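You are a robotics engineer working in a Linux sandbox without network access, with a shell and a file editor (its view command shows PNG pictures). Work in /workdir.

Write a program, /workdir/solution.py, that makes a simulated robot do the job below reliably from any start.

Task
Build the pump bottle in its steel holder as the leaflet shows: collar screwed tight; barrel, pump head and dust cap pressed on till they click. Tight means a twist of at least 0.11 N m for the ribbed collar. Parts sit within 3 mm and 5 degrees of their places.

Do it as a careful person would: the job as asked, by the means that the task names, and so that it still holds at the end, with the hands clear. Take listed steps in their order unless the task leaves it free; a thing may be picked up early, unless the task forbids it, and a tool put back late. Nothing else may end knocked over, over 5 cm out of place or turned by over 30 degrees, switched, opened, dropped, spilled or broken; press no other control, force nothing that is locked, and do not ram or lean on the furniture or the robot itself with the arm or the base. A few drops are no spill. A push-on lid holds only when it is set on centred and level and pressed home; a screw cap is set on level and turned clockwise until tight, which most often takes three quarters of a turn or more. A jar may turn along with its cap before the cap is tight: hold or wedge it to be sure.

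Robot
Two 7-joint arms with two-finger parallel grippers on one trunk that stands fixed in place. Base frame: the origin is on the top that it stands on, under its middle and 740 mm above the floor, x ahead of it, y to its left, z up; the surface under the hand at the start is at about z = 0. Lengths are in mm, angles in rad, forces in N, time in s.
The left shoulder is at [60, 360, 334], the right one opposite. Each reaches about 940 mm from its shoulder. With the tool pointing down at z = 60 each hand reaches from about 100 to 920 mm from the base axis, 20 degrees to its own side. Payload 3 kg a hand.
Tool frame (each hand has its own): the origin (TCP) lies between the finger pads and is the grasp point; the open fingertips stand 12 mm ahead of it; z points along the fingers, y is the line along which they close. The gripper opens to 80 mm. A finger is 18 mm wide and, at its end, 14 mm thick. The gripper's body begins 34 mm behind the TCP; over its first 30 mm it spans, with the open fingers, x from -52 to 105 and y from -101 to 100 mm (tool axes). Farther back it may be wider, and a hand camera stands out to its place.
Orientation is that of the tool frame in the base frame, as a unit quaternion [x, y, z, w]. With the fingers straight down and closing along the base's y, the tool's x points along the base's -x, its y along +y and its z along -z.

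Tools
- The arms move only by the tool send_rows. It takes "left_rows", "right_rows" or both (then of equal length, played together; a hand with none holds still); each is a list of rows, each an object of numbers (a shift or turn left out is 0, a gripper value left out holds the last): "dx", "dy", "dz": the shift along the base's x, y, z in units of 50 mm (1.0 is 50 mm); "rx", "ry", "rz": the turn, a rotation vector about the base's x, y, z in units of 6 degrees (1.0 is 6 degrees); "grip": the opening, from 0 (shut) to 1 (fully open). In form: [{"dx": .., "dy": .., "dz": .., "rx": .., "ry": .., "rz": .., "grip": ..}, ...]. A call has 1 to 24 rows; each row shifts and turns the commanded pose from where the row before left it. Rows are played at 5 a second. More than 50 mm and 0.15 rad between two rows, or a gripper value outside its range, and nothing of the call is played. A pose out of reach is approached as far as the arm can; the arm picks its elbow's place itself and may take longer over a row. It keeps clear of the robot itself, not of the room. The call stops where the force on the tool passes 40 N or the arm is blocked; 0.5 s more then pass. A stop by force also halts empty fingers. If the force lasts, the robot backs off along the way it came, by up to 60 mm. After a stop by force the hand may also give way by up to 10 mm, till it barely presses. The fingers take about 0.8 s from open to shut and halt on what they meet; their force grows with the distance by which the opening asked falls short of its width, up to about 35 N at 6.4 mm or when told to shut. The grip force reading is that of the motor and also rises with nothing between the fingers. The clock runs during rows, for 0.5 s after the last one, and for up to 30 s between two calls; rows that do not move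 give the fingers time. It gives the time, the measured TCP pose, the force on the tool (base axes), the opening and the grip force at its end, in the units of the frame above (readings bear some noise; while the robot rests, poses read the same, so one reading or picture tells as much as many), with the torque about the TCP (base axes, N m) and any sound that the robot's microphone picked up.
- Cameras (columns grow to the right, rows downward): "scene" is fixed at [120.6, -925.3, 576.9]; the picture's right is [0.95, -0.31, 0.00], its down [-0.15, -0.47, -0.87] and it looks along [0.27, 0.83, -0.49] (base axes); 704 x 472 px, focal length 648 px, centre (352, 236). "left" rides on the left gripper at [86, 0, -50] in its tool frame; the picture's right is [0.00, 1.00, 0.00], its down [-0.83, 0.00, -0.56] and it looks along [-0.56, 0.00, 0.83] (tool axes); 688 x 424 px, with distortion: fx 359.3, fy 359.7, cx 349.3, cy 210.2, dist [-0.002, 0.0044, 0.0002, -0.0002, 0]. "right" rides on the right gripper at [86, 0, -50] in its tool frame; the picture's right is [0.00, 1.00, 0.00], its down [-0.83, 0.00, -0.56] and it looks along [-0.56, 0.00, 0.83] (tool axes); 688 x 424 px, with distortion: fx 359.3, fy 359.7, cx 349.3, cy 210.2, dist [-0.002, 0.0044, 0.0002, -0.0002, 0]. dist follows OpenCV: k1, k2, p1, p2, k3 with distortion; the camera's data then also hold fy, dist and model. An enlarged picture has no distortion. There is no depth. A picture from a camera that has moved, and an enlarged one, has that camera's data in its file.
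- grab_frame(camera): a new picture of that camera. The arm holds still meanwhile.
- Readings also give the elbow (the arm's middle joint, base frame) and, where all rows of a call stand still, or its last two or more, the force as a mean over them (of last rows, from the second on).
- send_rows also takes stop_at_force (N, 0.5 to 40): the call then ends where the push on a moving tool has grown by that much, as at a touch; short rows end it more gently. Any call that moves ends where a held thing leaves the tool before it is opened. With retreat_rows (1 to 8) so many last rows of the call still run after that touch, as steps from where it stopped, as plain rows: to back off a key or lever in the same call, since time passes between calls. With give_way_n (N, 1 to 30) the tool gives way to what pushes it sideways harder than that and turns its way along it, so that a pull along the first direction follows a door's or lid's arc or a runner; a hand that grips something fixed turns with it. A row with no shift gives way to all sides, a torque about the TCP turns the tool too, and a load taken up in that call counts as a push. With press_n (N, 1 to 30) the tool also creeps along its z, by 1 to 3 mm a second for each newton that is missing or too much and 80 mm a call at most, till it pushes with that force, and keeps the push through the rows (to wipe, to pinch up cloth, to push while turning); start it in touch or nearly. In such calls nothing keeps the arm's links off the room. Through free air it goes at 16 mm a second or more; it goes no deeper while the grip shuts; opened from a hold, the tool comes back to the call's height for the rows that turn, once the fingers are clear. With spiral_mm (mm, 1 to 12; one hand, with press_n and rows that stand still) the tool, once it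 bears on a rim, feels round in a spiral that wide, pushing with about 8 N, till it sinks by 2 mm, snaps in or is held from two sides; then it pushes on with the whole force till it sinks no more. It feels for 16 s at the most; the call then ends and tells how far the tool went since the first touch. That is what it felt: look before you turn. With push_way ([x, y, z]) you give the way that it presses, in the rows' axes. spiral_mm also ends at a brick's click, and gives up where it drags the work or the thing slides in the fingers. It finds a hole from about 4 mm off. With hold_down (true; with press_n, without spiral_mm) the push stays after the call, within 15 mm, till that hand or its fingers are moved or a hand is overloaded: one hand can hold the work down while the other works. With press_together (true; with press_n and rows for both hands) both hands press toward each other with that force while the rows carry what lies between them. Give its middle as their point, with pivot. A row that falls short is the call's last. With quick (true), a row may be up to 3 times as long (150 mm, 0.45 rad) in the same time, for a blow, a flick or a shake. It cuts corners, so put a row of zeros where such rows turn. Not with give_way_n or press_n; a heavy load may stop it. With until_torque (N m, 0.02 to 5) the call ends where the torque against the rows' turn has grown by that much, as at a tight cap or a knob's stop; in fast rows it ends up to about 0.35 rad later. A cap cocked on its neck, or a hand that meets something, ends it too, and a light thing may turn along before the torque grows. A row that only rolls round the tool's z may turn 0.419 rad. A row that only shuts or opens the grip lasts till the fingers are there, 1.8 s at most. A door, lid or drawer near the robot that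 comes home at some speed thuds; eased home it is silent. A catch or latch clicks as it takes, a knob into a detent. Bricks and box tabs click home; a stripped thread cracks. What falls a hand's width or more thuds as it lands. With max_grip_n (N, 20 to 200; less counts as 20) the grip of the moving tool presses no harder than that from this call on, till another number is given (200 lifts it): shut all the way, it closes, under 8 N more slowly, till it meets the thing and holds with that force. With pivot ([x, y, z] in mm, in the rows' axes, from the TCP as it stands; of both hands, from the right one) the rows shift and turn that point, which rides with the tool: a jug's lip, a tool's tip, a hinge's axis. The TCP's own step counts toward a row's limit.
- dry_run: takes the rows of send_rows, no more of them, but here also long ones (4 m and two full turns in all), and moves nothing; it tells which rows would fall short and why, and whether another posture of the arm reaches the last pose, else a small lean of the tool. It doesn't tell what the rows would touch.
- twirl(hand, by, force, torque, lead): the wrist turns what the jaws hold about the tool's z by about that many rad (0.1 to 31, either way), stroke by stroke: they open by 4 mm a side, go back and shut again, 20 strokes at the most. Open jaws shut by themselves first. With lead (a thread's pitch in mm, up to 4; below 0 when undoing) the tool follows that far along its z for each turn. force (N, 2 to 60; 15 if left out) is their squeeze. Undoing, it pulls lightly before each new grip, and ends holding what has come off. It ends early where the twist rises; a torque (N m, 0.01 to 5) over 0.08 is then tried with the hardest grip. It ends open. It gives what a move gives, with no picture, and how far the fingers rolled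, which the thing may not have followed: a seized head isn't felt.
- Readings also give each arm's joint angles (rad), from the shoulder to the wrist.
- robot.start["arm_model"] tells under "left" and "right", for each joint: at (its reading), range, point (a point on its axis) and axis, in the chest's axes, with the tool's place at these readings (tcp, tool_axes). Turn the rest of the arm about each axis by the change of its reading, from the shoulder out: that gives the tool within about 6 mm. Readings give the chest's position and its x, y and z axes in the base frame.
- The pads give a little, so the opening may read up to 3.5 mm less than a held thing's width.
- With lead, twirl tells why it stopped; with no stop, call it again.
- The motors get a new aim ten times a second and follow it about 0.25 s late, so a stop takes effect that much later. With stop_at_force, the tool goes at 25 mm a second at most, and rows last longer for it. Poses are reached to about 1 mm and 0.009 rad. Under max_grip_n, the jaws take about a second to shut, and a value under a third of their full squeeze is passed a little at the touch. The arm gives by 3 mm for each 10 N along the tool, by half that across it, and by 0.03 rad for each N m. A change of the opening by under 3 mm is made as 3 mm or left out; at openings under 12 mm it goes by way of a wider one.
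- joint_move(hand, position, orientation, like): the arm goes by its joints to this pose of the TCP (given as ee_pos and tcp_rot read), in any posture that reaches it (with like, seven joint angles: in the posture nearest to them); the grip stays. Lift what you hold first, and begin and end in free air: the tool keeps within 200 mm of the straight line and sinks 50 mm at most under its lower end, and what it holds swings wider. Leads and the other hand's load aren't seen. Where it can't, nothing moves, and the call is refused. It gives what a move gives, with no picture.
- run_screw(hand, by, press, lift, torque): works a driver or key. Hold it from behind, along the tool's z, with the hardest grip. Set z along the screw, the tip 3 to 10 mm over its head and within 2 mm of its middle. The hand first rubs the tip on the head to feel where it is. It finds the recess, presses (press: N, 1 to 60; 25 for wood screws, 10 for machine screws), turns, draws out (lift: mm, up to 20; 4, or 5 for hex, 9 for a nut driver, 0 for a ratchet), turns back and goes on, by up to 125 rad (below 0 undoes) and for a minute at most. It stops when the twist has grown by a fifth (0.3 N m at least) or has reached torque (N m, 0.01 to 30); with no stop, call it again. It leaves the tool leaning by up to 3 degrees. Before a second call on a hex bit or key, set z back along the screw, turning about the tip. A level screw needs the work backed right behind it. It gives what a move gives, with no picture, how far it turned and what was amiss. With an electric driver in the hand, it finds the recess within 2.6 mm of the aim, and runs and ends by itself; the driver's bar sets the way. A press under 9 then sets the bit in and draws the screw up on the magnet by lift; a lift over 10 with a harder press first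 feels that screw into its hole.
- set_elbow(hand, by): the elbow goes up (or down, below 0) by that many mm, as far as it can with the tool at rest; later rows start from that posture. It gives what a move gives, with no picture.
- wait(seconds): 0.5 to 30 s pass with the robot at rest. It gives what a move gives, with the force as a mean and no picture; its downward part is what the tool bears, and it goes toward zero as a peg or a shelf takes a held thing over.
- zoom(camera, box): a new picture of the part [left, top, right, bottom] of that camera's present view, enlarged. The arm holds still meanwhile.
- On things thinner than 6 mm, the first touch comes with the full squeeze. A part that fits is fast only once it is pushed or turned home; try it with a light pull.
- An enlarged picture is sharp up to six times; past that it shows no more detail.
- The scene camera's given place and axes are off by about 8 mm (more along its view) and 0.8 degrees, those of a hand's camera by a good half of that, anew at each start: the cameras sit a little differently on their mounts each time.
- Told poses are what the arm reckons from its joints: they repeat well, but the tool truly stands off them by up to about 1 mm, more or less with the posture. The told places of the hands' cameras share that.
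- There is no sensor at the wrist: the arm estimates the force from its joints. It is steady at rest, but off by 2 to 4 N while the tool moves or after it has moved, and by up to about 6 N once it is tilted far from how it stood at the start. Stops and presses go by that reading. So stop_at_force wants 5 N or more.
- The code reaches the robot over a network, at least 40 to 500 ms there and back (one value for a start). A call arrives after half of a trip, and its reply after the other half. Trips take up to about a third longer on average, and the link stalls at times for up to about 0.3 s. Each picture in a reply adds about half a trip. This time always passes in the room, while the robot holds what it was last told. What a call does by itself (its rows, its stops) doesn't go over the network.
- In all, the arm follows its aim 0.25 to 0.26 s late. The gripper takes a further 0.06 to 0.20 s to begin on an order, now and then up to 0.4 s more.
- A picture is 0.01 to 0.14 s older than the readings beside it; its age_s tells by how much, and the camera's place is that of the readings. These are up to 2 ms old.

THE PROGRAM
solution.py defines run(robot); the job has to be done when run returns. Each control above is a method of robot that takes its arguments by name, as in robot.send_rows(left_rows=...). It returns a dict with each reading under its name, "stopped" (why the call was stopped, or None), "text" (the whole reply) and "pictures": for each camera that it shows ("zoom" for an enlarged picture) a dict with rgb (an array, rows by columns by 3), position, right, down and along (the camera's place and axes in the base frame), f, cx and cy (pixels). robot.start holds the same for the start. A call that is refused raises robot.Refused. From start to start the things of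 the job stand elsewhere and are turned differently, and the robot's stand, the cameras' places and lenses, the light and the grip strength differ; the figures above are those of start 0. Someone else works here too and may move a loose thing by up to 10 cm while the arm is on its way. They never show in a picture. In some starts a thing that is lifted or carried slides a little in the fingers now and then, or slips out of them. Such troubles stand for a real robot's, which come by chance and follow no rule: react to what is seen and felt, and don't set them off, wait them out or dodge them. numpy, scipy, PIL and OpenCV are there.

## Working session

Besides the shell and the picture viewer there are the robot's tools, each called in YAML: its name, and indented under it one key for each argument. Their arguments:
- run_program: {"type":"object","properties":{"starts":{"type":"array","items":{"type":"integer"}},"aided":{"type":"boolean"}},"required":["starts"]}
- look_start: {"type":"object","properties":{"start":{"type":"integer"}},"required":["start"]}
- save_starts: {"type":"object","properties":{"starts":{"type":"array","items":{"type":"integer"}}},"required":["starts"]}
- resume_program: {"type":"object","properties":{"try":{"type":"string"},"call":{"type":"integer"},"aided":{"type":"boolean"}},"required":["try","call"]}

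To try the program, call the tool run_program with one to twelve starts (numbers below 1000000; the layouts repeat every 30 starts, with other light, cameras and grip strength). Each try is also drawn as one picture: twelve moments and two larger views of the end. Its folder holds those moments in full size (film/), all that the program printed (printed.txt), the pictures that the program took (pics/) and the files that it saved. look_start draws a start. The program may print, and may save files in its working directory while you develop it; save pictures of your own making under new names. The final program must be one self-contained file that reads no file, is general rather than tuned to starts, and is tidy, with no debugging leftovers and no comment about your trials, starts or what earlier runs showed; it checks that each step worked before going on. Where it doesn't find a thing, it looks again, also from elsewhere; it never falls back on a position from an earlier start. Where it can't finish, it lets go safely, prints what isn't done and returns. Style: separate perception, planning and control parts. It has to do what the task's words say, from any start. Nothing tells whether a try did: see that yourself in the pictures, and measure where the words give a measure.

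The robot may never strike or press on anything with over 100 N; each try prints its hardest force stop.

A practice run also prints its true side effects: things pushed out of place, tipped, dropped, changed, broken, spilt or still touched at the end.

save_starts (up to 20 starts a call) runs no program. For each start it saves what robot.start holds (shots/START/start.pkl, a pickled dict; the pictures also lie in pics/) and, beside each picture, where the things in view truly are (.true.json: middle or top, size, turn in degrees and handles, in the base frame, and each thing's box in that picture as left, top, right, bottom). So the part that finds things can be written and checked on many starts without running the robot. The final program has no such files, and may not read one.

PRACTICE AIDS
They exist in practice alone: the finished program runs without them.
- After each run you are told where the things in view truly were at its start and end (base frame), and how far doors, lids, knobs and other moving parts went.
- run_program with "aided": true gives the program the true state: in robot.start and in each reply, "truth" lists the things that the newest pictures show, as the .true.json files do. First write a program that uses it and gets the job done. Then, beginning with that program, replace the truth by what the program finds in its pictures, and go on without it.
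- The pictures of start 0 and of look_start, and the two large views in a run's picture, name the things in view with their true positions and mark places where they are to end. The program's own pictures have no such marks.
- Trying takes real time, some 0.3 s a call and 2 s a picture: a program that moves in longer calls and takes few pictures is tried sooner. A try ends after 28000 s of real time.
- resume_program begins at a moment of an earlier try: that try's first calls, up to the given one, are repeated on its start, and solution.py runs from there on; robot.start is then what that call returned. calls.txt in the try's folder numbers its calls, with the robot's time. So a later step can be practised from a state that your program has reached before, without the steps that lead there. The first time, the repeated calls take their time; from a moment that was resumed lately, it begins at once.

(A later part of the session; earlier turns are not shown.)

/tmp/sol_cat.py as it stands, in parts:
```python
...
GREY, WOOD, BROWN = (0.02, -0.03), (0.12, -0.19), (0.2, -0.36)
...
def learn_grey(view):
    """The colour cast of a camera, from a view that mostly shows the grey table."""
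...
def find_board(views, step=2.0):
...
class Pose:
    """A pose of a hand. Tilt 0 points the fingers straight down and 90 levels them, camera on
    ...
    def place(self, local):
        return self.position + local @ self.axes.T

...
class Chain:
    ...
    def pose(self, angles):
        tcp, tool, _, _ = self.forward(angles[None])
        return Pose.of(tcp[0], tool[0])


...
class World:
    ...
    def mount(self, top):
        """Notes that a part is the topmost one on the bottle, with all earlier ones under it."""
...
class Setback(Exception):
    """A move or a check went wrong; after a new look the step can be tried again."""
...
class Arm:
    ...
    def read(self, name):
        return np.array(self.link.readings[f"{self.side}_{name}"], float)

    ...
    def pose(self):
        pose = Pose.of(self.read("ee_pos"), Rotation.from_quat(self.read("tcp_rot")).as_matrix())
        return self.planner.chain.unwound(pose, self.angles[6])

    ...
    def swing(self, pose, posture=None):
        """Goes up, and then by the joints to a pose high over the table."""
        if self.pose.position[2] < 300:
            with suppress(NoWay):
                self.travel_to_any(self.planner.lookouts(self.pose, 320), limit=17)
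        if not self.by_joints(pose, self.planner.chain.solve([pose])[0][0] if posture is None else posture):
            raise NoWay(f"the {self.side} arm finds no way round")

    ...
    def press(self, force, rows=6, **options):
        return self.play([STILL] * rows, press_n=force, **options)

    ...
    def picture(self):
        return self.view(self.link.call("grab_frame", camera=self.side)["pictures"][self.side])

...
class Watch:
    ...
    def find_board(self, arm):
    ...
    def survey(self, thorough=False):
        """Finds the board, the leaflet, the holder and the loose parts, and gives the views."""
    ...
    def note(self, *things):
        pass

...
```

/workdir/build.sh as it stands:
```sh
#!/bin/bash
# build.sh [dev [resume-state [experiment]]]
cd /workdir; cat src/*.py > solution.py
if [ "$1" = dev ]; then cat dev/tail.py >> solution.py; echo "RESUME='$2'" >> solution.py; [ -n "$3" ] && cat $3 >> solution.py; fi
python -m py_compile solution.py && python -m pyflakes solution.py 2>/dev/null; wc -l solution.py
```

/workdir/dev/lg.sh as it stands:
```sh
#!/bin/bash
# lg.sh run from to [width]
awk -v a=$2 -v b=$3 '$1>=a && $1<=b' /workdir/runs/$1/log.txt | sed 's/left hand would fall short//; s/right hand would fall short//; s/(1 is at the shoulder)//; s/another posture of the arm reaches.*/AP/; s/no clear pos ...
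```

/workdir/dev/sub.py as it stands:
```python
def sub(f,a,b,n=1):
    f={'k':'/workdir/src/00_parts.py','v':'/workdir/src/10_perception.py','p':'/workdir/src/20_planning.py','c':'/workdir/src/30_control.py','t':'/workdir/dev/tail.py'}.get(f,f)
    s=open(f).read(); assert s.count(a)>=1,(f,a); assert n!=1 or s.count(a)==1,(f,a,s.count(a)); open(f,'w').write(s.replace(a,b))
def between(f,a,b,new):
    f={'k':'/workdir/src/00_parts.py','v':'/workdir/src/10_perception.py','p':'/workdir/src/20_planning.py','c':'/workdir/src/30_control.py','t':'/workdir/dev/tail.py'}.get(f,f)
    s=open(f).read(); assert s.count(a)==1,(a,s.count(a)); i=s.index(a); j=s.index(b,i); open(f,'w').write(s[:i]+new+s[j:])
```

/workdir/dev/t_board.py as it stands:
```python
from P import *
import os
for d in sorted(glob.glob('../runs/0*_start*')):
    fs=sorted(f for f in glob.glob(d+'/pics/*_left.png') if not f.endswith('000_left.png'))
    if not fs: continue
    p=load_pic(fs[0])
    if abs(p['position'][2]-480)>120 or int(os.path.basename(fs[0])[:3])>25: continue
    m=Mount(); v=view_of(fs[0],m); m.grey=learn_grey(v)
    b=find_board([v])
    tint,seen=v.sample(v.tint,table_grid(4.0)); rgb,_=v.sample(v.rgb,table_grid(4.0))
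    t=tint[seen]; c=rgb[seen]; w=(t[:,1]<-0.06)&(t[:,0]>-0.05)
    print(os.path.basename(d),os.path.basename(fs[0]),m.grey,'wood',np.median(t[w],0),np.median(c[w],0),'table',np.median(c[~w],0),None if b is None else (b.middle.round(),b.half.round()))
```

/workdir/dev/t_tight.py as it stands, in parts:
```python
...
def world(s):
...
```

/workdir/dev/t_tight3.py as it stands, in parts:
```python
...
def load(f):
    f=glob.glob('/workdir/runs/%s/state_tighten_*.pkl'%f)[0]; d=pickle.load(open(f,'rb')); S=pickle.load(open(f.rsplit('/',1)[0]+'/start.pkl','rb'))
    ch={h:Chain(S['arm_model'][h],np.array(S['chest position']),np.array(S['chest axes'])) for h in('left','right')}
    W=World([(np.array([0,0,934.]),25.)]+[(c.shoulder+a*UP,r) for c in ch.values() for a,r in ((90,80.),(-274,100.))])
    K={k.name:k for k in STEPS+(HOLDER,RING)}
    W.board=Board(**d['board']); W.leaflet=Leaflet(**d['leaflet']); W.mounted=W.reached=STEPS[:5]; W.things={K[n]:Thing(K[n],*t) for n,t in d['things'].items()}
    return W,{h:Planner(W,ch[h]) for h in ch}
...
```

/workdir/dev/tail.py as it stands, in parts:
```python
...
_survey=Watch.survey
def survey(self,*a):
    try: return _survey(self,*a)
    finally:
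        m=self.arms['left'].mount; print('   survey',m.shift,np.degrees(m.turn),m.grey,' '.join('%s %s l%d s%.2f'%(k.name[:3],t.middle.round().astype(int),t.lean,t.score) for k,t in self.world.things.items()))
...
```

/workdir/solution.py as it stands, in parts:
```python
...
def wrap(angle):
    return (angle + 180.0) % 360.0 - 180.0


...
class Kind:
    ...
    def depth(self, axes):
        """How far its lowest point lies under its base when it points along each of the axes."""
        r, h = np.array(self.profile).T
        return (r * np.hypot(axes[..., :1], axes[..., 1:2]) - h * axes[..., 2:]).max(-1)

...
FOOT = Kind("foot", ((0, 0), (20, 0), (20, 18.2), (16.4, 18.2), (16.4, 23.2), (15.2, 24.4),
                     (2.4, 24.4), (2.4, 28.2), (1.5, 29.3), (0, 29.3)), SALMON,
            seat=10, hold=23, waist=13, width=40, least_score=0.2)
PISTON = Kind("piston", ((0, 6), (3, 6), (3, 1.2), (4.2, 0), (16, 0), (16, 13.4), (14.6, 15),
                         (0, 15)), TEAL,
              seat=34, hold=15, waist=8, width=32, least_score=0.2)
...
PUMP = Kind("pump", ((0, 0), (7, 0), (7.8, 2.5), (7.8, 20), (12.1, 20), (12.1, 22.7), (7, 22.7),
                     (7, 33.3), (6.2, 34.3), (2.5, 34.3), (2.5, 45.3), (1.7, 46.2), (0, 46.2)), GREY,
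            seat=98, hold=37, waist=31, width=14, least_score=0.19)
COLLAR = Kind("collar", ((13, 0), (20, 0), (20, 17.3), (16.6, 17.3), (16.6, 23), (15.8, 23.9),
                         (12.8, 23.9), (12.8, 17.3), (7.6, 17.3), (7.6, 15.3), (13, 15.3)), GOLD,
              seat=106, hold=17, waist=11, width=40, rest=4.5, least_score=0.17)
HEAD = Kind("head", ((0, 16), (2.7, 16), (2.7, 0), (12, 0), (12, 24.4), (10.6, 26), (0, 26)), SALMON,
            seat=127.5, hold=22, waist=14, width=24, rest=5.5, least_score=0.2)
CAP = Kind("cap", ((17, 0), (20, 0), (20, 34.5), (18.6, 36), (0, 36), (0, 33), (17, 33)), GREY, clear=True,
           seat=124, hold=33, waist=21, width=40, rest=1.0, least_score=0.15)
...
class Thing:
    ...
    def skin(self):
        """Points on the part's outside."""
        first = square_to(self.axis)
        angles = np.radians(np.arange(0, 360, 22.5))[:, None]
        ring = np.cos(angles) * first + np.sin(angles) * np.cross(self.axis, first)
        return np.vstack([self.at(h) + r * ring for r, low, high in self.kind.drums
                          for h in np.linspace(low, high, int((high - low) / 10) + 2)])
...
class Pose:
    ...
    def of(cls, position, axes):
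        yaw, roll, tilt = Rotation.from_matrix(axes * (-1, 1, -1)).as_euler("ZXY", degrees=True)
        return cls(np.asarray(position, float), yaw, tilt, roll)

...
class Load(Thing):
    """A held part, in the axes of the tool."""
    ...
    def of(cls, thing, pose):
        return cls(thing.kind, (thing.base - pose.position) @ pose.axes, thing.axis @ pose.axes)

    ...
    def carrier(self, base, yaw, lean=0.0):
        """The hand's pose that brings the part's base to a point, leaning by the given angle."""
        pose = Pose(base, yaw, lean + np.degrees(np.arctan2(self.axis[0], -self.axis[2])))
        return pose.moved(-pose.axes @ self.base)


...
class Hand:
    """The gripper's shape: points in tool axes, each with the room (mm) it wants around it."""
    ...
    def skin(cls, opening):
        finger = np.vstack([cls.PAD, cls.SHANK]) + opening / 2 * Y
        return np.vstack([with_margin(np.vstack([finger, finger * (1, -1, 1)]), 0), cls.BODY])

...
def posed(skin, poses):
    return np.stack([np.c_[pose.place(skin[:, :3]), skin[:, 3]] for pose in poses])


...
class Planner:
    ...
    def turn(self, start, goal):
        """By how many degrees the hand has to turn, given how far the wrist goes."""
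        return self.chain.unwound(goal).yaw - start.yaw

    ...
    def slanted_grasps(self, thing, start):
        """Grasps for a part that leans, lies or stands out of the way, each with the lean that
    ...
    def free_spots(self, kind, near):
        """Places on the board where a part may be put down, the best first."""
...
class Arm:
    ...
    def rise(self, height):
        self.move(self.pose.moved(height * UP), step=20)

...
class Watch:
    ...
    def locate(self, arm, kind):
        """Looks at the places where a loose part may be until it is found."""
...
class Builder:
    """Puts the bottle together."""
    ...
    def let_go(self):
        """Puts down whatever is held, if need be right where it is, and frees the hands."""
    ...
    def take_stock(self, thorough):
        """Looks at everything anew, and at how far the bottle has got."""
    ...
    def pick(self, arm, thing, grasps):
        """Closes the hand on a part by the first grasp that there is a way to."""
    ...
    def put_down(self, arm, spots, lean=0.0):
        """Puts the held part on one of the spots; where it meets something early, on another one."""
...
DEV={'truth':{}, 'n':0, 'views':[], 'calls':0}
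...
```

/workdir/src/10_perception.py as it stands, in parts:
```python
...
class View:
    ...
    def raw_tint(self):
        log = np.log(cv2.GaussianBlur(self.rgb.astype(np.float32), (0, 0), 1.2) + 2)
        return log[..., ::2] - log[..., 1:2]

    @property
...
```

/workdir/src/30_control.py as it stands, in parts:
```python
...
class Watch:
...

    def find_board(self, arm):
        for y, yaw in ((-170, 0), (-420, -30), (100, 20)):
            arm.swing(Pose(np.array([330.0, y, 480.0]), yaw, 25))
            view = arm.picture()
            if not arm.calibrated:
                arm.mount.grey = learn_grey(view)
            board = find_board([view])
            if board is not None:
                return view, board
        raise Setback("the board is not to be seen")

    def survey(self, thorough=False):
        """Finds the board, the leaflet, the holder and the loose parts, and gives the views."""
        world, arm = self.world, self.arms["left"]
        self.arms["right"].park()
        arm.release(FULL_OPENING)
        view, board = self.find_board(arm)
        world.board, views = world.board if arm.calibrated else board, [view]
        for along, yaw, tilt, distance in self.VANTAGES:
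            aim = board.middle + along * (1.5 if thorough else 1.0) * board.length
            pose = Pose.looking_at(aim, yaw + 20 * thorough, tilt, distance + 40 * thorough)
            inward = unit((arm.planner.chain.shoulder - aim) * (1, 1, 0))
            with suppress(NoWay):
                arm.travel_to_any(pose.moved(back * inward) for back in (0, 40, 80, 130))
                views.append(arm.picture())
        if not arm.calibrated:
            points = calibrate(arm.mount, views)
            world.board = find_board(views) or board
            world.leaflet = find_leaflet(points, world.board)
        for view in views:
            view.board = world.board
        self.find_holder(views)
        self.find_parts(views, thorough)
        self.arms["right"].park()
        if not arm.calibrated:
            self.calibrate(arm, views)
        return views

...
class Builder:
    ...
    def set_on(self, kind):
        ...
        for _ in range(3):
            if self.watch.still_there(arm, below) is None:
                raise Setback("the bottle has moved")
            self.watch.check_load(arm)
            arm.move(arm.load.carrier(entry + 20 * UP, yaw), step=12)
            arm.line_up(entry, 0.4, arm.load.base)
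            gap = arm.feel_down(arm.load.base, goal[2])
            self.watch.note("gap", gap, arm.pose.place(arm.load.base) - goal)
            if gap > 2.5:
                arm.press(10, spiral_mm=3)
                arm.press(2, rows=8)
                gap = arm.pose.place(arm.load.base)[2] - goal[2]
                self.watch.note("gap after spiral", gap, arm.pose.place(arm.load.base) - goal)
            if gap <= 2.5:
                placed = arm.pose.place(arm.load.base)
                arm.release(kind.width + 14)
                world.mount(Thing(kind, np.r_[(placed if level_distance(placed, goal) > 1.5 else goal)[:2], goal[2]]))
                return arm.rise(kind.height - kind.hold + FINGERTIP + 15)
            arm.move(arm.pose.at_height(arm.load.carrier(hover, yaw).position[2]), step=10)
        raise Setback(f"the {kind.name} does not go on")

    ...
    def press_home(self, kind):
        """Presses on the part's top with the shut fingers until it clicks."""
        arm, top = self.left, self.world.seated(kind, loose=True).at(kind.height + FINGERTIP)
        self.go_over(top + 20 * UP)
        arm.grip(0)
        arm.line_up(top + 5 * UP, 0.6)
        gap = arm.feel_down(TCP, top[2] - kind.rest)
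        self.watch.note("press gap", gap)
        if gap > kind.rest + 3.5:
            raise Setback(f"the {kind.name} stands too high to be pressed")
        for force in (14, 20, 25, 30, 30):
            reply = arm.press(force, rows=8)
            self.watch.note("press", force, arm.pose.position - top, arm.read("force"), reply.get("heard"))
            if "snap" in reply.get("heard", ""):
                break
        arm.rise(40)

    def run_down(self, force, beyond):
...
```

```bash
cd /workdir && grep -n -B4 -A4 'gap after spiral' runs/043_start28/out.txt runs/038_start11/out.txt runs/038_start4/out.txt | cut -c1-170; dev/lg.sh 043_start28 66 74 230; grep -n -A22 '^-- head' runs/043_start24/out.txt | cut -c1-170
```

```text
runs/043_start28/out.txt-7-   #2 59 still holder [ 327.94 -135.2     9.  ] d [0.17 0.19 0.  ] l0.0 s0.41 x0.00 err [ 0.94 -0.2   0.  ]
runs/043_start28/out.txt-8-   #3 60 load foot [ 328.65 -135.71   79.57] d [ 0.08 -0.36 -0.23] l0.5 s0.47 x0.45 err [0.77 0.34 0.22]
runs/043_start28/out.txt-9-    70 gap 6.100723605502015 [0.09 0.14 6.1 ]
runs/043_start28/out.txt-10-   yaws 71 [-137.0, 178.0, 173.0, 331.0, -135.0]
runs/043_start28/out.txt:11:    72 gap after spiral -0.29951920735025794 [ 3.64  0.05 -0.3 ]
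runs/043_start28/out.txt-12-   #4 81 examine foot [ 331.61 -135.54   18.96] d [ 0.2  -0.2  -0.04] l0.0 s0.45 x1.00 err [ 0.61  0.46 -0.39]
runs/043_start28/out.txt-13-The foot is in place.
runs/043_start28/out.txt-14--- piston call 81 clock 141.4 real 207
runs/043_start28/out.txt-15-   #5 87 examine piston [439.48 111.85   9.  ] d [-0.32 -0.33  0.84] l0.0 s0.40 x1.00 err [ 0.48 -0.15  0.5 ]
--
runs/038_start11/out.txt-4-   #1 49 still foot [324.06 -49.18   9.  ] d [ 0.24 -0.27  0.  ] l0.0 s0.49 x0.00 err [ 0.06 -0.18 -0.35]
runs/038_start11/out.txt-5-   #2 59 still holder [ 282.93 -241.66    9.  ] d [0.5  0.17 0.  ] l0.0 s0.41 x0.00 err [-0.07  0.34  0.  ]
runs/038_start11/out.txt-6-   #3 60 load foot [ 280.98 -242.58   80.05] d [-0.5  -0.22  0.05] l0.5 s0.49 x0.49 err [-0.89 -0.55 -0.3 ]
runs/038_start11/out.txt-7-    67 gap 2.599190141317319 [-0.06 -0.33  2.6 ]
runs/038_start11/out.txt:8:    69 gap after spiral 2.1991564928051055 [-0.28 -3.15  2.2 ]
runs/038_start11/out.txt-9-   #4 77 examine foot [ 281.87 -245.28   18.97] d [-0.28 -0.3  -0.03] l0.0 s0.38 x1.00 err [-0.13 -0.28 -0.38]
runs/038_start11/out.txt-10-The foot is in place.
runs/038_start11/out.txt-11--- piston call 77 clock 119.7 real 180
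runs/038_start11/out.txt-12-   #5 83 examine piston [ 203.65 -140.07    9.  ] d [ 0.24 -0.83  1.97] l0.0 s0.40 x1.00 err [-0.35 -0.07  0.5 ]
--
runs/038_start11/out.txt-51-   #29 327 still collar [ 389.98 -140.08    9.  ] d [1.33 0.41 0.  ] l0.0 s0.41 x0.00 err [-0.02 -0.08 -0.05]
runs/038_start11/out.txt-52-   #30 337 still pump [ 282.9  -247.12  106.38] d [-0.57  0.25  0.  ] l0.0 s0.36 x0.00 err [-0.1  -0.12 -0.52]
runs/038_start11/out.txt-53-   #31 338 load collar [ 283.87 -248.27  206.17] d [ 0.88 -0.58 -0.13] l0.6 s0.49 x0.45 err [-0.09 -0.39  0.12]
runs/038_start11/out.txt-54-    348 gap 8.303631721445996 [-0.07 -0.49  8.3 ]
runs/038_start11/out.txt:55:    350 gap after spiral 0.40223595134054335 [ 0.33 -0.32  0.4 ]
runs/038_start11/out.txt-56-    366 stroke -280.02131609822317 [ 282.5 -249.4  134.2] [-2.2  2.7 23.5]
runs/038_start11/out.txt-57-    377 stroke -279.9096929691598 [ 282.8 -249.8  131.7] [-1.4  4.4 24.1]
runs/038_start11/out.txt-58-    387 stroke -70.06899093261706 [ 284.2 -250.   132.3] [ 0.1  3.6 28. ]
runs/038_start11/out.txt-59-   #32 396 examine collar [ 283.84 -245.4   114.76] d [ 0.37  1.97 -1.74] l0.0 s0.27 x0.50 err [-0.16  0.6  -0.29]
--
runs/038_start4/out.txt-4-   #1 51 still foot [324.83 -22.59   9.  ] d [ 0.33 -0.06  0.  ] l0.0 s0.46 x0.00 err [-0.17 -0.59 -0.35]
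runs/038_start4/out.txt-5-   #2 61 still holder [ 315.87 -143.35    9.  ] d [-0.14  0.4   0.  ] l0.0 s0.39 x0.00 err [-0.13 -0.35  0.  ]
runs/038_start4/out.txt-6-   #3 62 load foot [ 316.32 -144.7    79.29] d [-0.08 -0.4  -0.41] l0.6 s0.50 x0.49 err [-0.56 -0.58 -0.06]
runs/038_start4/out.txt-7-    68 gap 6.199736370118238 [ 0.07 -0.19  6.2 ]
runs/038_start4/out.txt:8:    70 gap after spiral 0.30016572617391546 [-0.39  0.6   0.3 ]
runs/038_start4/out.txt-9-   #4 79 examine foot [ 315.94 -143.44   18.8 ] d [-0.06  0.31 -0.2 ] l0.0 s0.44 x1.00 err [-0.06 -0.44 -0.55]
runs/038_start4/out.txt-10-The foot is in place.
runs/038_start4/out.txt-11--- piston call 79 clock 135.4 real 159
runs/038_start4/out.txt-12-   #5 85 examine piston [422.95 103.63   9.  ] d [0.38 0.47 1.27] l0.0 s0.47 x1.00 err [-0.05 -0.37  0.5 ]
--
runs/038_start4/out.txt-49-   #26 289 still collar [ 340.01 -289.67    9.  ] d [ 0.14 -0.01  0.  ] l0.0 s0.47 x0.00 err [ 0.01 -0.67 -0.05]
runs/038_start4/out.txt-50-   #27 299 still pump [ 316.26 -145.02  107.31] d [-0.57  0.17  0.  ] l0.0 s0.37 x0.00 err [-0.74 -0.02  0.41]
runs/038_start4/out.txt-51-   #28 300 load collar [ 318.1  -145.77  206.55] d [ 0.95 -0.89 -0.15] l0.1 s0.49 x0.49 err [ 0.08 -0.77 -0.5 ]
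runs/038_start4/out.txt-52-    306 gap 7.599976737497414 [ 0.82 -0.79  7.6 ]
runs/038_start4/out.txt:53:    308 gap after spiral 0.6994761627673256 [ 3.04 -0.49  0.7 ]
runs/038_start4/out.txt-54-    323 stroke -279.900086088331 [ 319.1 -148.6  132.8] [-0.6  2.4 24.8]
runs/038_start4/out.txt-55-    334 stroke -280.042073100948 [ 320.6 -148.3  127.6] [-1.   1.4 23.5]
runs/038_start4/out.txt-56-    344 stroke -70.05784081072096 [ 320.6 -149.1  132.1] [-3.1  2.4 23.6]
runs/038_start4/out.txt-57-   #29 353 examine collar [ 317.81 -143.25  115.04] d [-2.06  2.43 -1.46] l0.0 s0.39 x0.50 err [-0.19 -0.25 -0.01]
66   sr left 2 [ 328.5 -134.8 64.9] -149.7 -0.2 -0.1 [0.4, 0.3, -1.0] 38.6 q0.8,0.5,0.3,2.2,-0.2,0.5,-1.4
67   sr left 2 [ 327.7 -135.6 61. ] -149.7 -0.2 -0.1 [1.6, 0.8, 1.0] 38.6 q0.8,0.5,0.2,2.1,-0.3,0.5,-1.4
68   sr left 2 [ 327.6 -135.4 56.9] -149.7 -0.2 -0.1 [1.7, 0.2, 0.3] 38.6 q0.8,0.5,0.2,2.1,-0.3,0.5,-1.4
69   sr left 10 {'F': 7.0} [ 328. -135.1 48.1] -149.7 -0.2 -0.1 [1.8, 0.5, 1.3] 38.6 q0.8,0.6,0.2,2.1,-0.3,0.5,-1.4 stopped in row 7 (left hand): touch
70   sr left 6 {'F': 7.0} [ 328. -135.2 48. ] -149.7 -0.2 -0.1 [2.6, -0.4, -0.6] 38.6 q0.8,0.6,0.2,2.1,-0.3,0.5,-1.4 stopped in row 3 (left hand): touch
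71   sr left 6 {'press_n': 10, 'spiral_mm': 3} [ 331.8 -135.1 41.6] -150.5 -0.1 -0.0 [-0.5, 3.1, 8.7] 38.6 q0.8,0.6,0.3,2.1,-0.3,0.5,-1.3 ['the left tool went since the first touch:[3.8, 0.3, -0.5]']
72   sr left 8 {'press_n': 2} [ 331.5 -135.3 41.6] -149.5 -0.1 -0.0 [0.8, -0.3, 1.3] 38.6 q0.8,0.6,0.3,2.1,-0.3,0.5,-1.3
73   sr left 1 [ 331.4 -135.3 41.6] -149.5 -0.1 -0.0 [1.0, -0.4, 0.8] 53.6 q0.8,0.6,0.3,2.1,-0.3,0.5,-1.3
74   sr left 2 [ 332.2 -135.1 74.2] -149.5 -0.1 -0.0 [0.6, -0.7, -0.6] 53.6 q0.8,0.5,0.3,2.2,-0.3,0.5,-1.4
83:-- head call 392 clock 633.9 real 795
84-   #31 399 examine head [ 412.38 -191.85    9.  ] d [ 0.62 -0.16 -1.04] l0.0 s0.52 x0.95 err [ 1.38 -1.85  0.  ]
85-   #32 404 still head [ 412.43 -191.91    9.  ] d [ 0.05 -0.06  0.  ] l0.0 s0.54 x0.00 err [ 1.43 -1.91  0.  ]
86-   #33 417 examine head [ 413.85 -193.33    9.  ] d [ 1.48 -1.47  0.  ] l0.0 s0.48 x0.96 err [ 1.85 -1.33  0.  ]
87-   #34 421 still head [ 413.92 -193.35    9.  ] d [ 0.07 -0.02  0.  ] l0.0 s0.55 x0.00 err [ 1.92 -1.35  0.  ]
88-   #35 431 still collar [ 284.43 -125.67  115.3 ] d [0.09 0.02 0.  ] l0.0 s0.47 x0.00 err [ 0.43 -0.67  0.25]
89-   #36 432 load head [ 284.96 -126.62  205.62] d [ 0.39 -0.66  0.12] l0.2 s0.59 x0.59 err [ 1.93 -1.58 -0.38]
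90-    438 gap -0.4989833538807886 [-0.41 -0.72 -0.5 ]
91-    448 press gap 5.300000000000011
92-    449 press 14 [ 0.15 -1.32 -3.9 ] [ 0.5 -1.4 11.4] snap
93-   #37 457 examine head [ 284.19 -126.33  138.71] d [-0.16 -0.65  0.38] l0.0 s0.54 x1.00 err [ 1.19 -1.33  0.71]
94-Setback: the head is not seen in its place.
95-   survey [-2.15  2.96 -2.04] [-0.45 -0.45 -0.47] [-0.   -0.02] hol [ 284 -126   18] l0 s0.47 foo [ 284 -126   34] l0 s0.46 pis [ 284 -126   50] l0 s0.48 bar [ 284 -12
96-   #38 491 examine head [ 284.12 -126.35  138.92] d [-0.07 -0.02  0.58] l0.0 s0.53 x1.00 err [ 1.12 -1.35  0.92]
97:-- head call 491 clock 769.1 real 926
98-    499 press gap 2.1999999999999886
99-    500 press 14 [ 0.98 -1.85 -5.2 ] [ 2.8 -1.9 13.5] None
100-    501 press 20 [ 1.98 -2.75 -5.9 ] [ 2.2 -1.7 21.5] None
101-    502 press 25 [ 1.88 -3.85 -6.2 ] [ 2.3 -0.9 25.5] None
102-    503 press 30 [ 2.18 -4.05 -6.4 ] [ 2.1 -0.2 29.6] None
103-    504 press 30 [ 2.18 -4.15 -6.4 ] [ 2.  -0.2 29.1] None
104-   yaws 505 [-109.0, -163.0, 74.0, 284.0, -125.0]
105-   #39 512 examine head [ 284.92 -126.71  136.52] d [ 0.8  -0.36 -1.81] l0.0 s0.53 x1.00 err [ 1.92 -1.71  0.52]
106-The head is in place.
107--- cap call 512 clock 802.5 real 976
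108-   #40 518 examine cap [ 445.42 -301.8     9.  ] d [0.2  1.52 0.48] l0.0 s0.40 x0.73 err [ 0.42 -0.8   0.  ]
109-   #41 522 still cap [ 445.29 -301.51    9.  ] d [-0.13  0.29  0.  ] l0.0 s0.42 x0.00 err [ 0.29 -0.51  0.  ]
110-   #42 532 still head [ 284.77 -126.54  136.52] d [-0.15  0.17  0.  ] l0.0 s0.57 x0.00 err [ 1.77 -1.54  0.52]
111-   #43 533 load cap [ 285.37 -127.25  215.04] d [ 0.63 -1.76 -0.06] l2.4 s0.28 x0.32 err [-0.05  0.37  0.02]
112-   yaws 546 [-109.0, -164.0, 74.0, 284.0, -125.0]
113-    547 gap -0.09841661922911271 [ 0.26 -0.75 -0.1 ]
114-    556 press gap 1.3000000000000114
115-    557 press 14 [ 0.28 -1.49 -0.4 ] [ 0.1 -0.9 14.5] None
116-    558 press 20 [ 0.68 -1.49 -1.6 ] [-0.1  0.2 18.1] snap
117-   #44 566 examine cap [ 284.76 -126.28  132.52] d [-0.16  0.43 -0.81] l0.0 s0.41 x0.37 err [-0.24 -0.28 -0.48]
118-The cap is in place.
119-The bottle is built.
```

```bash
cd /workdir && python - <<'E'
exec(open('dev/sub.py').read())
sub('v','''        log = np.log(cv2.GaussianBlur(self.rgb.astype(np.float32), (0, 0), 1.2) + 2)
        return log[..., ::2] - log[..., 1:2]
''','''        """Log red and log blue over green. Where the light is too bright for the red to be
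        read, it is told from the lack of blue."""
        smooth = cv2.GaussianBlur(self.rgb.astype(np.float32), (0, 0), 1.2)
        red, green, blue = np.log(smooth + 2).transpose(2, 0, 1)
        warm = np.maximum(red, green + (blue - green) * WOOD[0] / WOOD[1])
        return np.dstack([np.where(smooth[..., 0] > 249, warm, red) - green, blue - green])
''')
between('c','    def find_board(self, arm):','    def survey(','''    def overview(self, arm):
        """A view of all of the board from high up, and the board."""
        for y, z in ((-170, 480), (-280, 400), (20, 480)):
            with suppress(NoWay):
                arm.swing(Pose(np.array([330.0, y, z]), 0, 25))
                view = arm.picture()
                if arm.calibrated:
                    return view, self.world.board
                arm.mount.grey = learn_grey(view)
                board = find_board([view])
                if board is not None:
                    return view, board
        raise Setback("the board is not to be seen")

''')
sub('c','''        view, board = self.find_board(arm)
        world.board, views = world.board if arm.calibrated else board, [view]
''','''        view, board = self.overview(arm)
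        world.board, views = board, [view]
''')
sub('c','''            if gap > 2.5:
                arm.press(10, spiral_mm=3)
                arm.press(2, rows=8)
                gap = arm.pose.place(arm.load.base)[2] - goal[2]
                self.watch.note("gap after spiral", gap, arm.pose.place(arm.load.base) - goal)
''','''            for search in ({}, {"spiral_mm": 3}):
                if gap > 2.5:
                    arm.press(10, **search)
                    arm.press(2, rows=8)
                    gap = arm.pose.place(arm.load.base)[2] - goal[2]
                    self.watch.note("gap after", search, gap, arm.pose.place(arm.load.base) - goal)
''')
sub('c','''            if "snap" in reply.get("heard", ""):
                break
''','''            if "snap" in reply.get("heard", ""):
                arm.press(max(force, 20), rows=5)
                break
''')
E
cd dev && python t_board.py 2>&1 | grep -E 'start(29|5|9|55|46) '; ls; cat x_all.py | head -60
```

```text
024_start55 003_left.png [-0.06  0.02] wood [ 0.13 -0.19] [237. 220. 186.] table [202. 214. 220.] (array([ 377., -324.,    9.]), array([281., 136.]))
031_start5 010_left.png [ 0.01 -0.  ] wood [ 0.11 -0.18] [249. 221. 187.] table [194. 192. 191.] (array([287., -68.,   9.]), array([285., 138.]))
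031_start9 011_left.png [ 0.   -0.02] wood [ 0.12 -0.18] [252. 225. 184.] table [213. 212. 207.] (array([ 388., -219.,    9.]), array([278., 135.]))
032_start9 008_left.png [ 0.   -0.02] wood [ 0.12 -0.18] [252. 223. 183.] table [211. 210. 205.] (array([ 388., -219.,    9.]), array([278., 135.]))
037_start9 010_left.png [ 0.   -0.02] wood [ 0.12 -0.18] [254. 238. 195.] table [226. 225. 220.] (array([ 388., -219.,    9.]), array([278., 135.]))
043_start29 006_left.png [ 0.02 -0.03] wood [ 0.11 -0.17] [254. 241. 195.] table [231. 227. 220.] (array([ 379., -210.,    9.]), array([279., 135.]))
043_start46 011_left.png [ 0.03 -0.02] wood [ 0.1  -0.18] [222. 193. 158.] table [178. 173. 169.] (array([285., -80.,   9.]), array([271., 132.]))
P.py
ba.py
exp1.py
kin.py
lg.sh
lib0.py
mont.py
ou.sh
refit.py
rims.py
showfit.py
sub.py
t_16.py
t_board.py
t_clip.py
t_plan.py
t_ref.py
t_survey.py
t_tight.py
t_tight2.py
t_tight3.py
t_tight4.py
t_wall.py
tail.py
x_all.py
x_room.py
x_single.py
x_tight.py
x_twist.py

def build(self):
    for hold,turn in list(plan_tightening(self.planners)):
        holder,turner=self.arms[hold.side],self.arms[turn.side]
        print('-- plan',DEV['calls'],hold.side,hold.way[0],turn.way[0])
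        turner.park()
        try:
            a=self.enter(holder,hold,HOLDING_OPENING,shut=True); b=a and self.enter(turner,turn,COLLAR.girth+14,shut=False); c=b and self.wind_up(holder,turner)
            print('-- result',DEV['calls'],a,b,c)
        except Setback as e: print('Setback',e)
        finally:
            self.leave(turner,turn,COLLAR.girth+14); self.leave(holder,hold,HOLDING_OPENING)
        print(self.watch.seat_gap(COLLAR),[(DEV['truth'][k]['centre'],DEV['truth'][k]['yaw']) for k in ('steel bottle holder','ribbed collar','frosted barrel')])
Builder.build=build
```

```bash
cd /workdir && cat > dev/x_lying.py <<'E'

_build=Builder.build
def build(self):
    self.take_stock(False)
    rnd=np.random.default_rng(int(abs(self.link.robot.start['left_ee_pos'][0])*10))
    kinds=[(FOOT,PISTON,COLLAR)[rnd.integers(3)],PUMP,(HEAD,CAP)[rnd.integers(2)]]
    flip=kinds[(0,2)[rnd.integers(2)]]
    arm=self.left
    for kind in kinds:
        for stage in range(1+(kind is flip)):
            try:
                thing=self.watch.locate(arm,kind); spots=arm.planner.free_spots(kind,thing.middle); opts=[]
                for g,lean in arm.planner.slanted_grasps(thing,arm.pose):
                    load=Load.of(thing,g.pose)
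                    for goal in ((90,-90) if stage==0 else (np.copysign(180,lean),)):
                        pose=load.carrier(np.zeros(3),0.0,goal); floor=-kind.depth(load.thing(pose).axis); skin=posed(Hand.skin(kind.girth+12),[pose])[0]
                        if (skin[:,2]-skin[:,3]).min()-floor>2.0 and abs(wrap(pose.tilt))<66: opts.append((max(abs(wrap(pose.tilt)),abs(g.pose.tilt))/5-g.merit+abs(arm.planner.turn(arm.pose,g.pose))/40,g,goal))
                opts.sort(key=lambda o:o[0]); print('-- lay',kind.name,stage,len(opts),DEV['calls'])
                g=self.pick(arm,thing,[o[1] for o in opts[:16]])
                if g is None: print('-- no grasp'); break
                arm.rise(30); self.put_down(arm,spots,next(o[2] for o in opts if o[1] is g))
            except Setback as e:
                print('-- lay failed',e); self.let_go(); break
    print('-- laid',[k.name for k in kinds],flip.name,DEV['calls'])
    _build(self)
Builder.build=build
E
./build.sh dev "" dev/x_lying.py && tail -32 solution.py | head -5
```

```text
2233 solution.py
    out=sys.stdout; sys.stdout=open('out.txt','w',1)
    try: b.build()
    except Exception: traceback.print_exc(file=sys.stdout)
    print('end call',DEV['calls'],'clock',b.link.readings['clock'],'real %.0f think %.0f rss %d'%(time.time()-DEV['t0'],DEV['think'],__import__('resource').getrusage(0).ru_maxrss/1024)); sys.stdout=out
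    print(''.join(l for l in open('out.txt') if l.startswith(('Setback','Not done','The bottle is','end call','Traceback')) or 'Error' in l))
```

run_program:
  starts: [60,62,63,67,73,89]
  aided: true

```text
start 60: the program ran to its end; ended at 2882 s after 1787 calls; force stops 0; side effects: none; picture: runs/044_start60/film.png
truly, at the start (base frame, mm): steel bottle holder middle [380.0, -191.0, 18.0], turned 132.0 degrees; bottle foot middle [365.0, -76.0, 24.0], turned -77.0 degrees; piston middle [274.0, -106.0, 16.0], turned -143.0 degrees; pump middle [277.0, -199.0, 32.0], turned 29.0 degrees; frosted barrel middle [479.0, -172.0, 29.0], turned -118.0 degrees; ribbed collar middle [377.0, -400.0, 21.0], turned 16.0 degrees; pump head middle [493.0, -341.0, 22.0], turned 38.0 degrees; dust cap middle [450.0, -416.0, 27.0], turned 78.0 degrees; pump bottle leaflet middle [629.0, -220.0, 133.0], turned -90.0 degrees; pump kit board middle [387.0, -220.0, 12.0], turned -90.0 degrees
truly, at the end (base frame, mm): steel bottle holder middle [383.0, -192.0, 18.0], turned 132.0 degrees; bottle foot middle [384.0, -193.0, 34.0], turned -149.0 degrees; piston middle [384.0, -193.0, 50.0], turned 145.0 degrees; frosted barrel middle [384.0, -193.0, 82.0], turned -11.0 degrees; ribbed collar middle [384.0, -193.0, 127.0], turned 144.0 degrees; pump head middle [385.0, -195.0, 149.0], turned 33.0 degrees; dust cap middle [429.0, -61.0, 27.0], turned 108.0 degrees
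Setback: the head has left the fingers.
Setback: the cap does not go on.
Setback: the cap does not go on.
Setback: the cap does not go on.
Setback: the cap does not go on.
Setback: the cap does not go on.
Setback: the cap does not go on.
Setback: the cap does not go on.
Setback: the cap does not go on.
Setback: the cap does not go on.
Setback: the cap does not go on.
Not done: the cap is not in place.
end call 1787 clock 2882.4 real 6669 think 543 rss 345

start 62: the program ran to its end; ended at 1061 s after 599 calls; force stops 0; side effects: none; picture: runs/044_start62/film.png
truly, at the start (base frame, mm): steel bottle holder middle [323.0, -107.0, 18.0], turned 178.0 degrees; bottle foot middle [375.0, 6.0, 24.0], turned -111.0 degrees; piston middle [246.0, 28.0, 14.0], turned -123.0 degrees; pump middle [368.0, -278.0, 32.0], turned 100.0 degrees; frosted barrel middle [488.0, -112.0, 29.0], turned 177.0 degrees; ribbed collar middle [296.0, -315.0, 21.0], turned -101.0 degrees; pump head middle [500.0, -245.0, 22.0], turned 75.0 degrees; dust cap middle [375.0, -210.0, 27.0], turned 13.0 degrees; pump bottle leaflet middle [629.0, -120.0, 133.0], turned -90.0 degrees; pump kit board middle [387.0, -120.0, 12.0], turned -90.0 degrees
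truly, at the end (base frame, mm): steel bottle holder middle [323.0, -108.0, 18.0], turned 178.0 degrees; bottle foot middle [324.0, -109.0, 34.0], turned 164.0 degrees; piston middle [324.0, -109.0, 50.0], turned 148.0 degrees; pump middle [324.0, -109.0, 130.0], turned 14.0 degrees; frosted barrel middle [324.0, -109.0, 82.0], turned -29.0 degrees; ribbed collar middle [324.0, -109.0, 127.0], turned -6.0 degrees; pump head middle [325.0, -110.0, 149.0], turned 75.0 degrees; dust cap middle [324.0, -109.0, 151.0], turned 34.0 degrees
The bottle is built.
end call 599 clock 1061.0 real 1981 think 340 rss 355

start 63: the program ran to its end; ended at 890 s after 580 calls; force stops 0; side effects: none; picture: runs/044_start63/film.png
truly, at the start (base frame, mm): steel bottle holder middle [363.0, -269.0, 18.0], turned 92.0 degrees; bottle foot middle [313.0, -96.0, 24.0], turned -112.0 degrees; piston middle [274.0, -272.0, 16.0], turned -63.0 degrees; pump middle [381.0, -85.0, 32.0], turned 98.0 degrees; frosted barrel middle [483.0, -269.0, 29.0], turned 40.0 degrees; ribbed collar middle [302.0, -166.0, 21.0], turned -81.0 degrees; pump head middle [411.0, -373.0, 22.0], turned -38.0 degrees; dust cap middle [326.0, -382.0, 27.0], turned -107.0 degrees; pump bottle leaflet middle [629.0, -220.0, 133.0], turned -90.0 degrees; pump kit board middle [387.0, -220.0, 12.0], turned -90.0 degrees
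truly, at the end (base frame, mm): steel bottle holder middle [364.0, -270.0, 18.0], turned 92.0 degrees; bottle foot middle [364.0, -270.0, 34.0], turned 157.0 degrees; piston middle [365.0, -270.0, 50.0], turned -153.0 degrees; pump middle [365.0, -270.0, 130.0], turned 6.0 degrees; frosted barrel middle [364.0, -270.0, 82.0], turned -3.0 degrees; ribbed collar middle [364.0, -270.0, 127.0], turned 8.0 degrees; pump head middle [363.0, -272.0, 149.0], turned -49.0 degrees; dust cap middle [364.0, -270.0, 151.0], turned -107.0 degrees
The bottle is built.
end call 580 clock 890.4 real 1825 think 379 rss 349

start 67: the program ran to its end; ended at 821 s after 575 calls; force stops 0; side effects: none; picture: runs/044_start67/film.png
truly, at the start (base frame, mm): steel bottle holder middle [289.0, -202.0, 18.0], turned 112.0 degrees; bottle foot middle [373.0, -100.0, 24.0], turned 7.0 degrees; piston middle [435.0, 114.0, 7.0], turned -125.0 degrees; pump middle [350.0, -363.0, 32.0], turned -169.0 degrees; frosted barrel middle [437.0, -70.0, 54.0], turned -90.0 degrees; ribbed collar middle [311.0, -422.0, 21.0], turned 63.0 degrees; pump head middle [461.0, -266.0, 22.0], turned 81.0 degrees; dust cap middle [289.0, -310.0, 27.0], turned 19.0 degrees; pump bottle leaflet middle [629.0, -220.0, 133.0], turned -90.0 degrees; pump kit board middle [387.0, -220.0, 12.0], turned -90.0 degrees
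truly, at the end (base frame, mm): steel bottle holder middle [290.0, -203.0, 18.0], turned 111.0 degrees; bottle foot middle [290.0, -204.0, 34.0], turned -75.0 degrees; piston middle [289.0, -204.0, 50.0], turned 152.0 degrees; pump middle [290.0, -204.0, 130.0], turned 108.0 degrees; frosted barrel middle [290.0, -204.0, 82.0], turned -173.0 degrees; ribbed collar middle [290.0, -204.0, 127.0], turned 159.0 degrees; pump head middle [292.0, -205.0, 150.0], turned 85.0 degrees; dust cap middle [290.0, -204.0, 151.0], turned 17.0 degrees
Setback: the head has moved.
The bottle is built.
end call 575 clock 821.3 real 1677 think 349 rss 349

start 73: the program ran to its end; ended at 1012 s after 648 calls; force stops 0; side effects: none; picture: runs/044_start73/film.png
truly, at the start (base frame, mm): steel bottle holder middle [282.0, -297.0, 18.0], turned 82.0 degrees; bottle foot middle [374.0, -107.0, 24.0], turned 150.0 degrees; piston middle [420.0, 55.0, 16.0], turned -55.0 degrees; pump middle [427.0, -409.0, 32.0], turned -102.0 degrees; frosted barrel middle [445.0, -109.0, 29.0], turned -100.0 degrees; ribbed collar middle [347.0, -425.0, 21.0], turned -90.0 degrees; pump head middle [416.0, -300.0, 22.0], turned -32.0 degrees; dust cap middle [279.0, -413.0, 27.0], turned -68.0 degrees; pump bottle leaflet middle [633.0, -239.0, 133.0], turned -89.0 degrees; pump kit board middle [387.0, -220.0, 12.0], turned -90.0 degrees
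truly, at the end (base frame, mm): steel bottle holder middle [283.0, -299.0, 18.0], turned 81.0 degrees; bottle foot middle [283.0, -300.0, 34.0], turned 58.0 degrees; piston middle [283.0, -300.0, 50.0], turned -144.0 degrees; pump middle [282.0, -300.0, 130.0], turned 169.0 degrees; frosted barrel middle [283.0, -300.0, 82.0], turned 96.0 degrees; ribbed collar middle [283.0, -300.0, 127.0], turned 1.0 degrees; pump head middle [282.0, -302.0, 149.0], turned -32.0 degrees; dust cap middle [283.0, -300.0, 151.0], turned -68.0 degrees
The bottle is built.
end call 644 clock 1011.5 real 1824 think 360 rss 357

start 89: the program ran to its end; ended at 1122 s after 650 calls; force stops 0; side effects: none; picture: runs/044_start89/film.png
truly, at the start (base frame, mm): steel bottle holder middle [291.0, -207.0, 18.0], turned 103.0 degrees; bottle foot middle [328.0, -111.0, 24.0], turned -91.0 degrees; piston middle [265.0, 26.0, 16.0], turned 109.0 degrees; pump middle [284.0, -375.0, 32.0], turned -143.0 degrees; frosted barrel middle [486.0, -194.0, 29.0], turned -27.0 degrees; ribbed collar middle [355.0, -291.0, 21.0], turned 96.0 degrees; pump head middle [417.0, -97.0, 22.0], turned 126.0 degrees; dust cap middle [481.0, -413.0, 27.0], turned -8.0 degrees; pump bottle leaflet middle [630.0, -153.0, 133.0], turned -90.0 degrees; pump kit board middle [383.0, -209.0, 12.0], turned -91.0 degrees
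truly, at the end (base frame, mm): steel bottle holder middle [292.0, -209.0, 18.0], turned 103.0 degrees; bottle foot middle [292.0, -210.0, 34.0], turned -175.0 degrees; piston middle [293.0, -209.0, 50.0], turned 23.0 degrees; pump middle [292.0, -210.0, 130.0], turned 132.0 degrees; frosted barrel middle [292.0, -210.0, 82.0], turned -171.0 degrees; ribbed collar middle [292.0, -210.0, 127.0], turned -170.0 degrees; pump head middle [294.0, -209.0, 149.0], turned 127.0 degrees; dust cap middle [292.0, -210.0, 151.0], turned 12.0 degrees
Setback: the foot has moved.
The bottle is built.
end call 650 clock 1121.5 real 2073 think 431 rss 359
```

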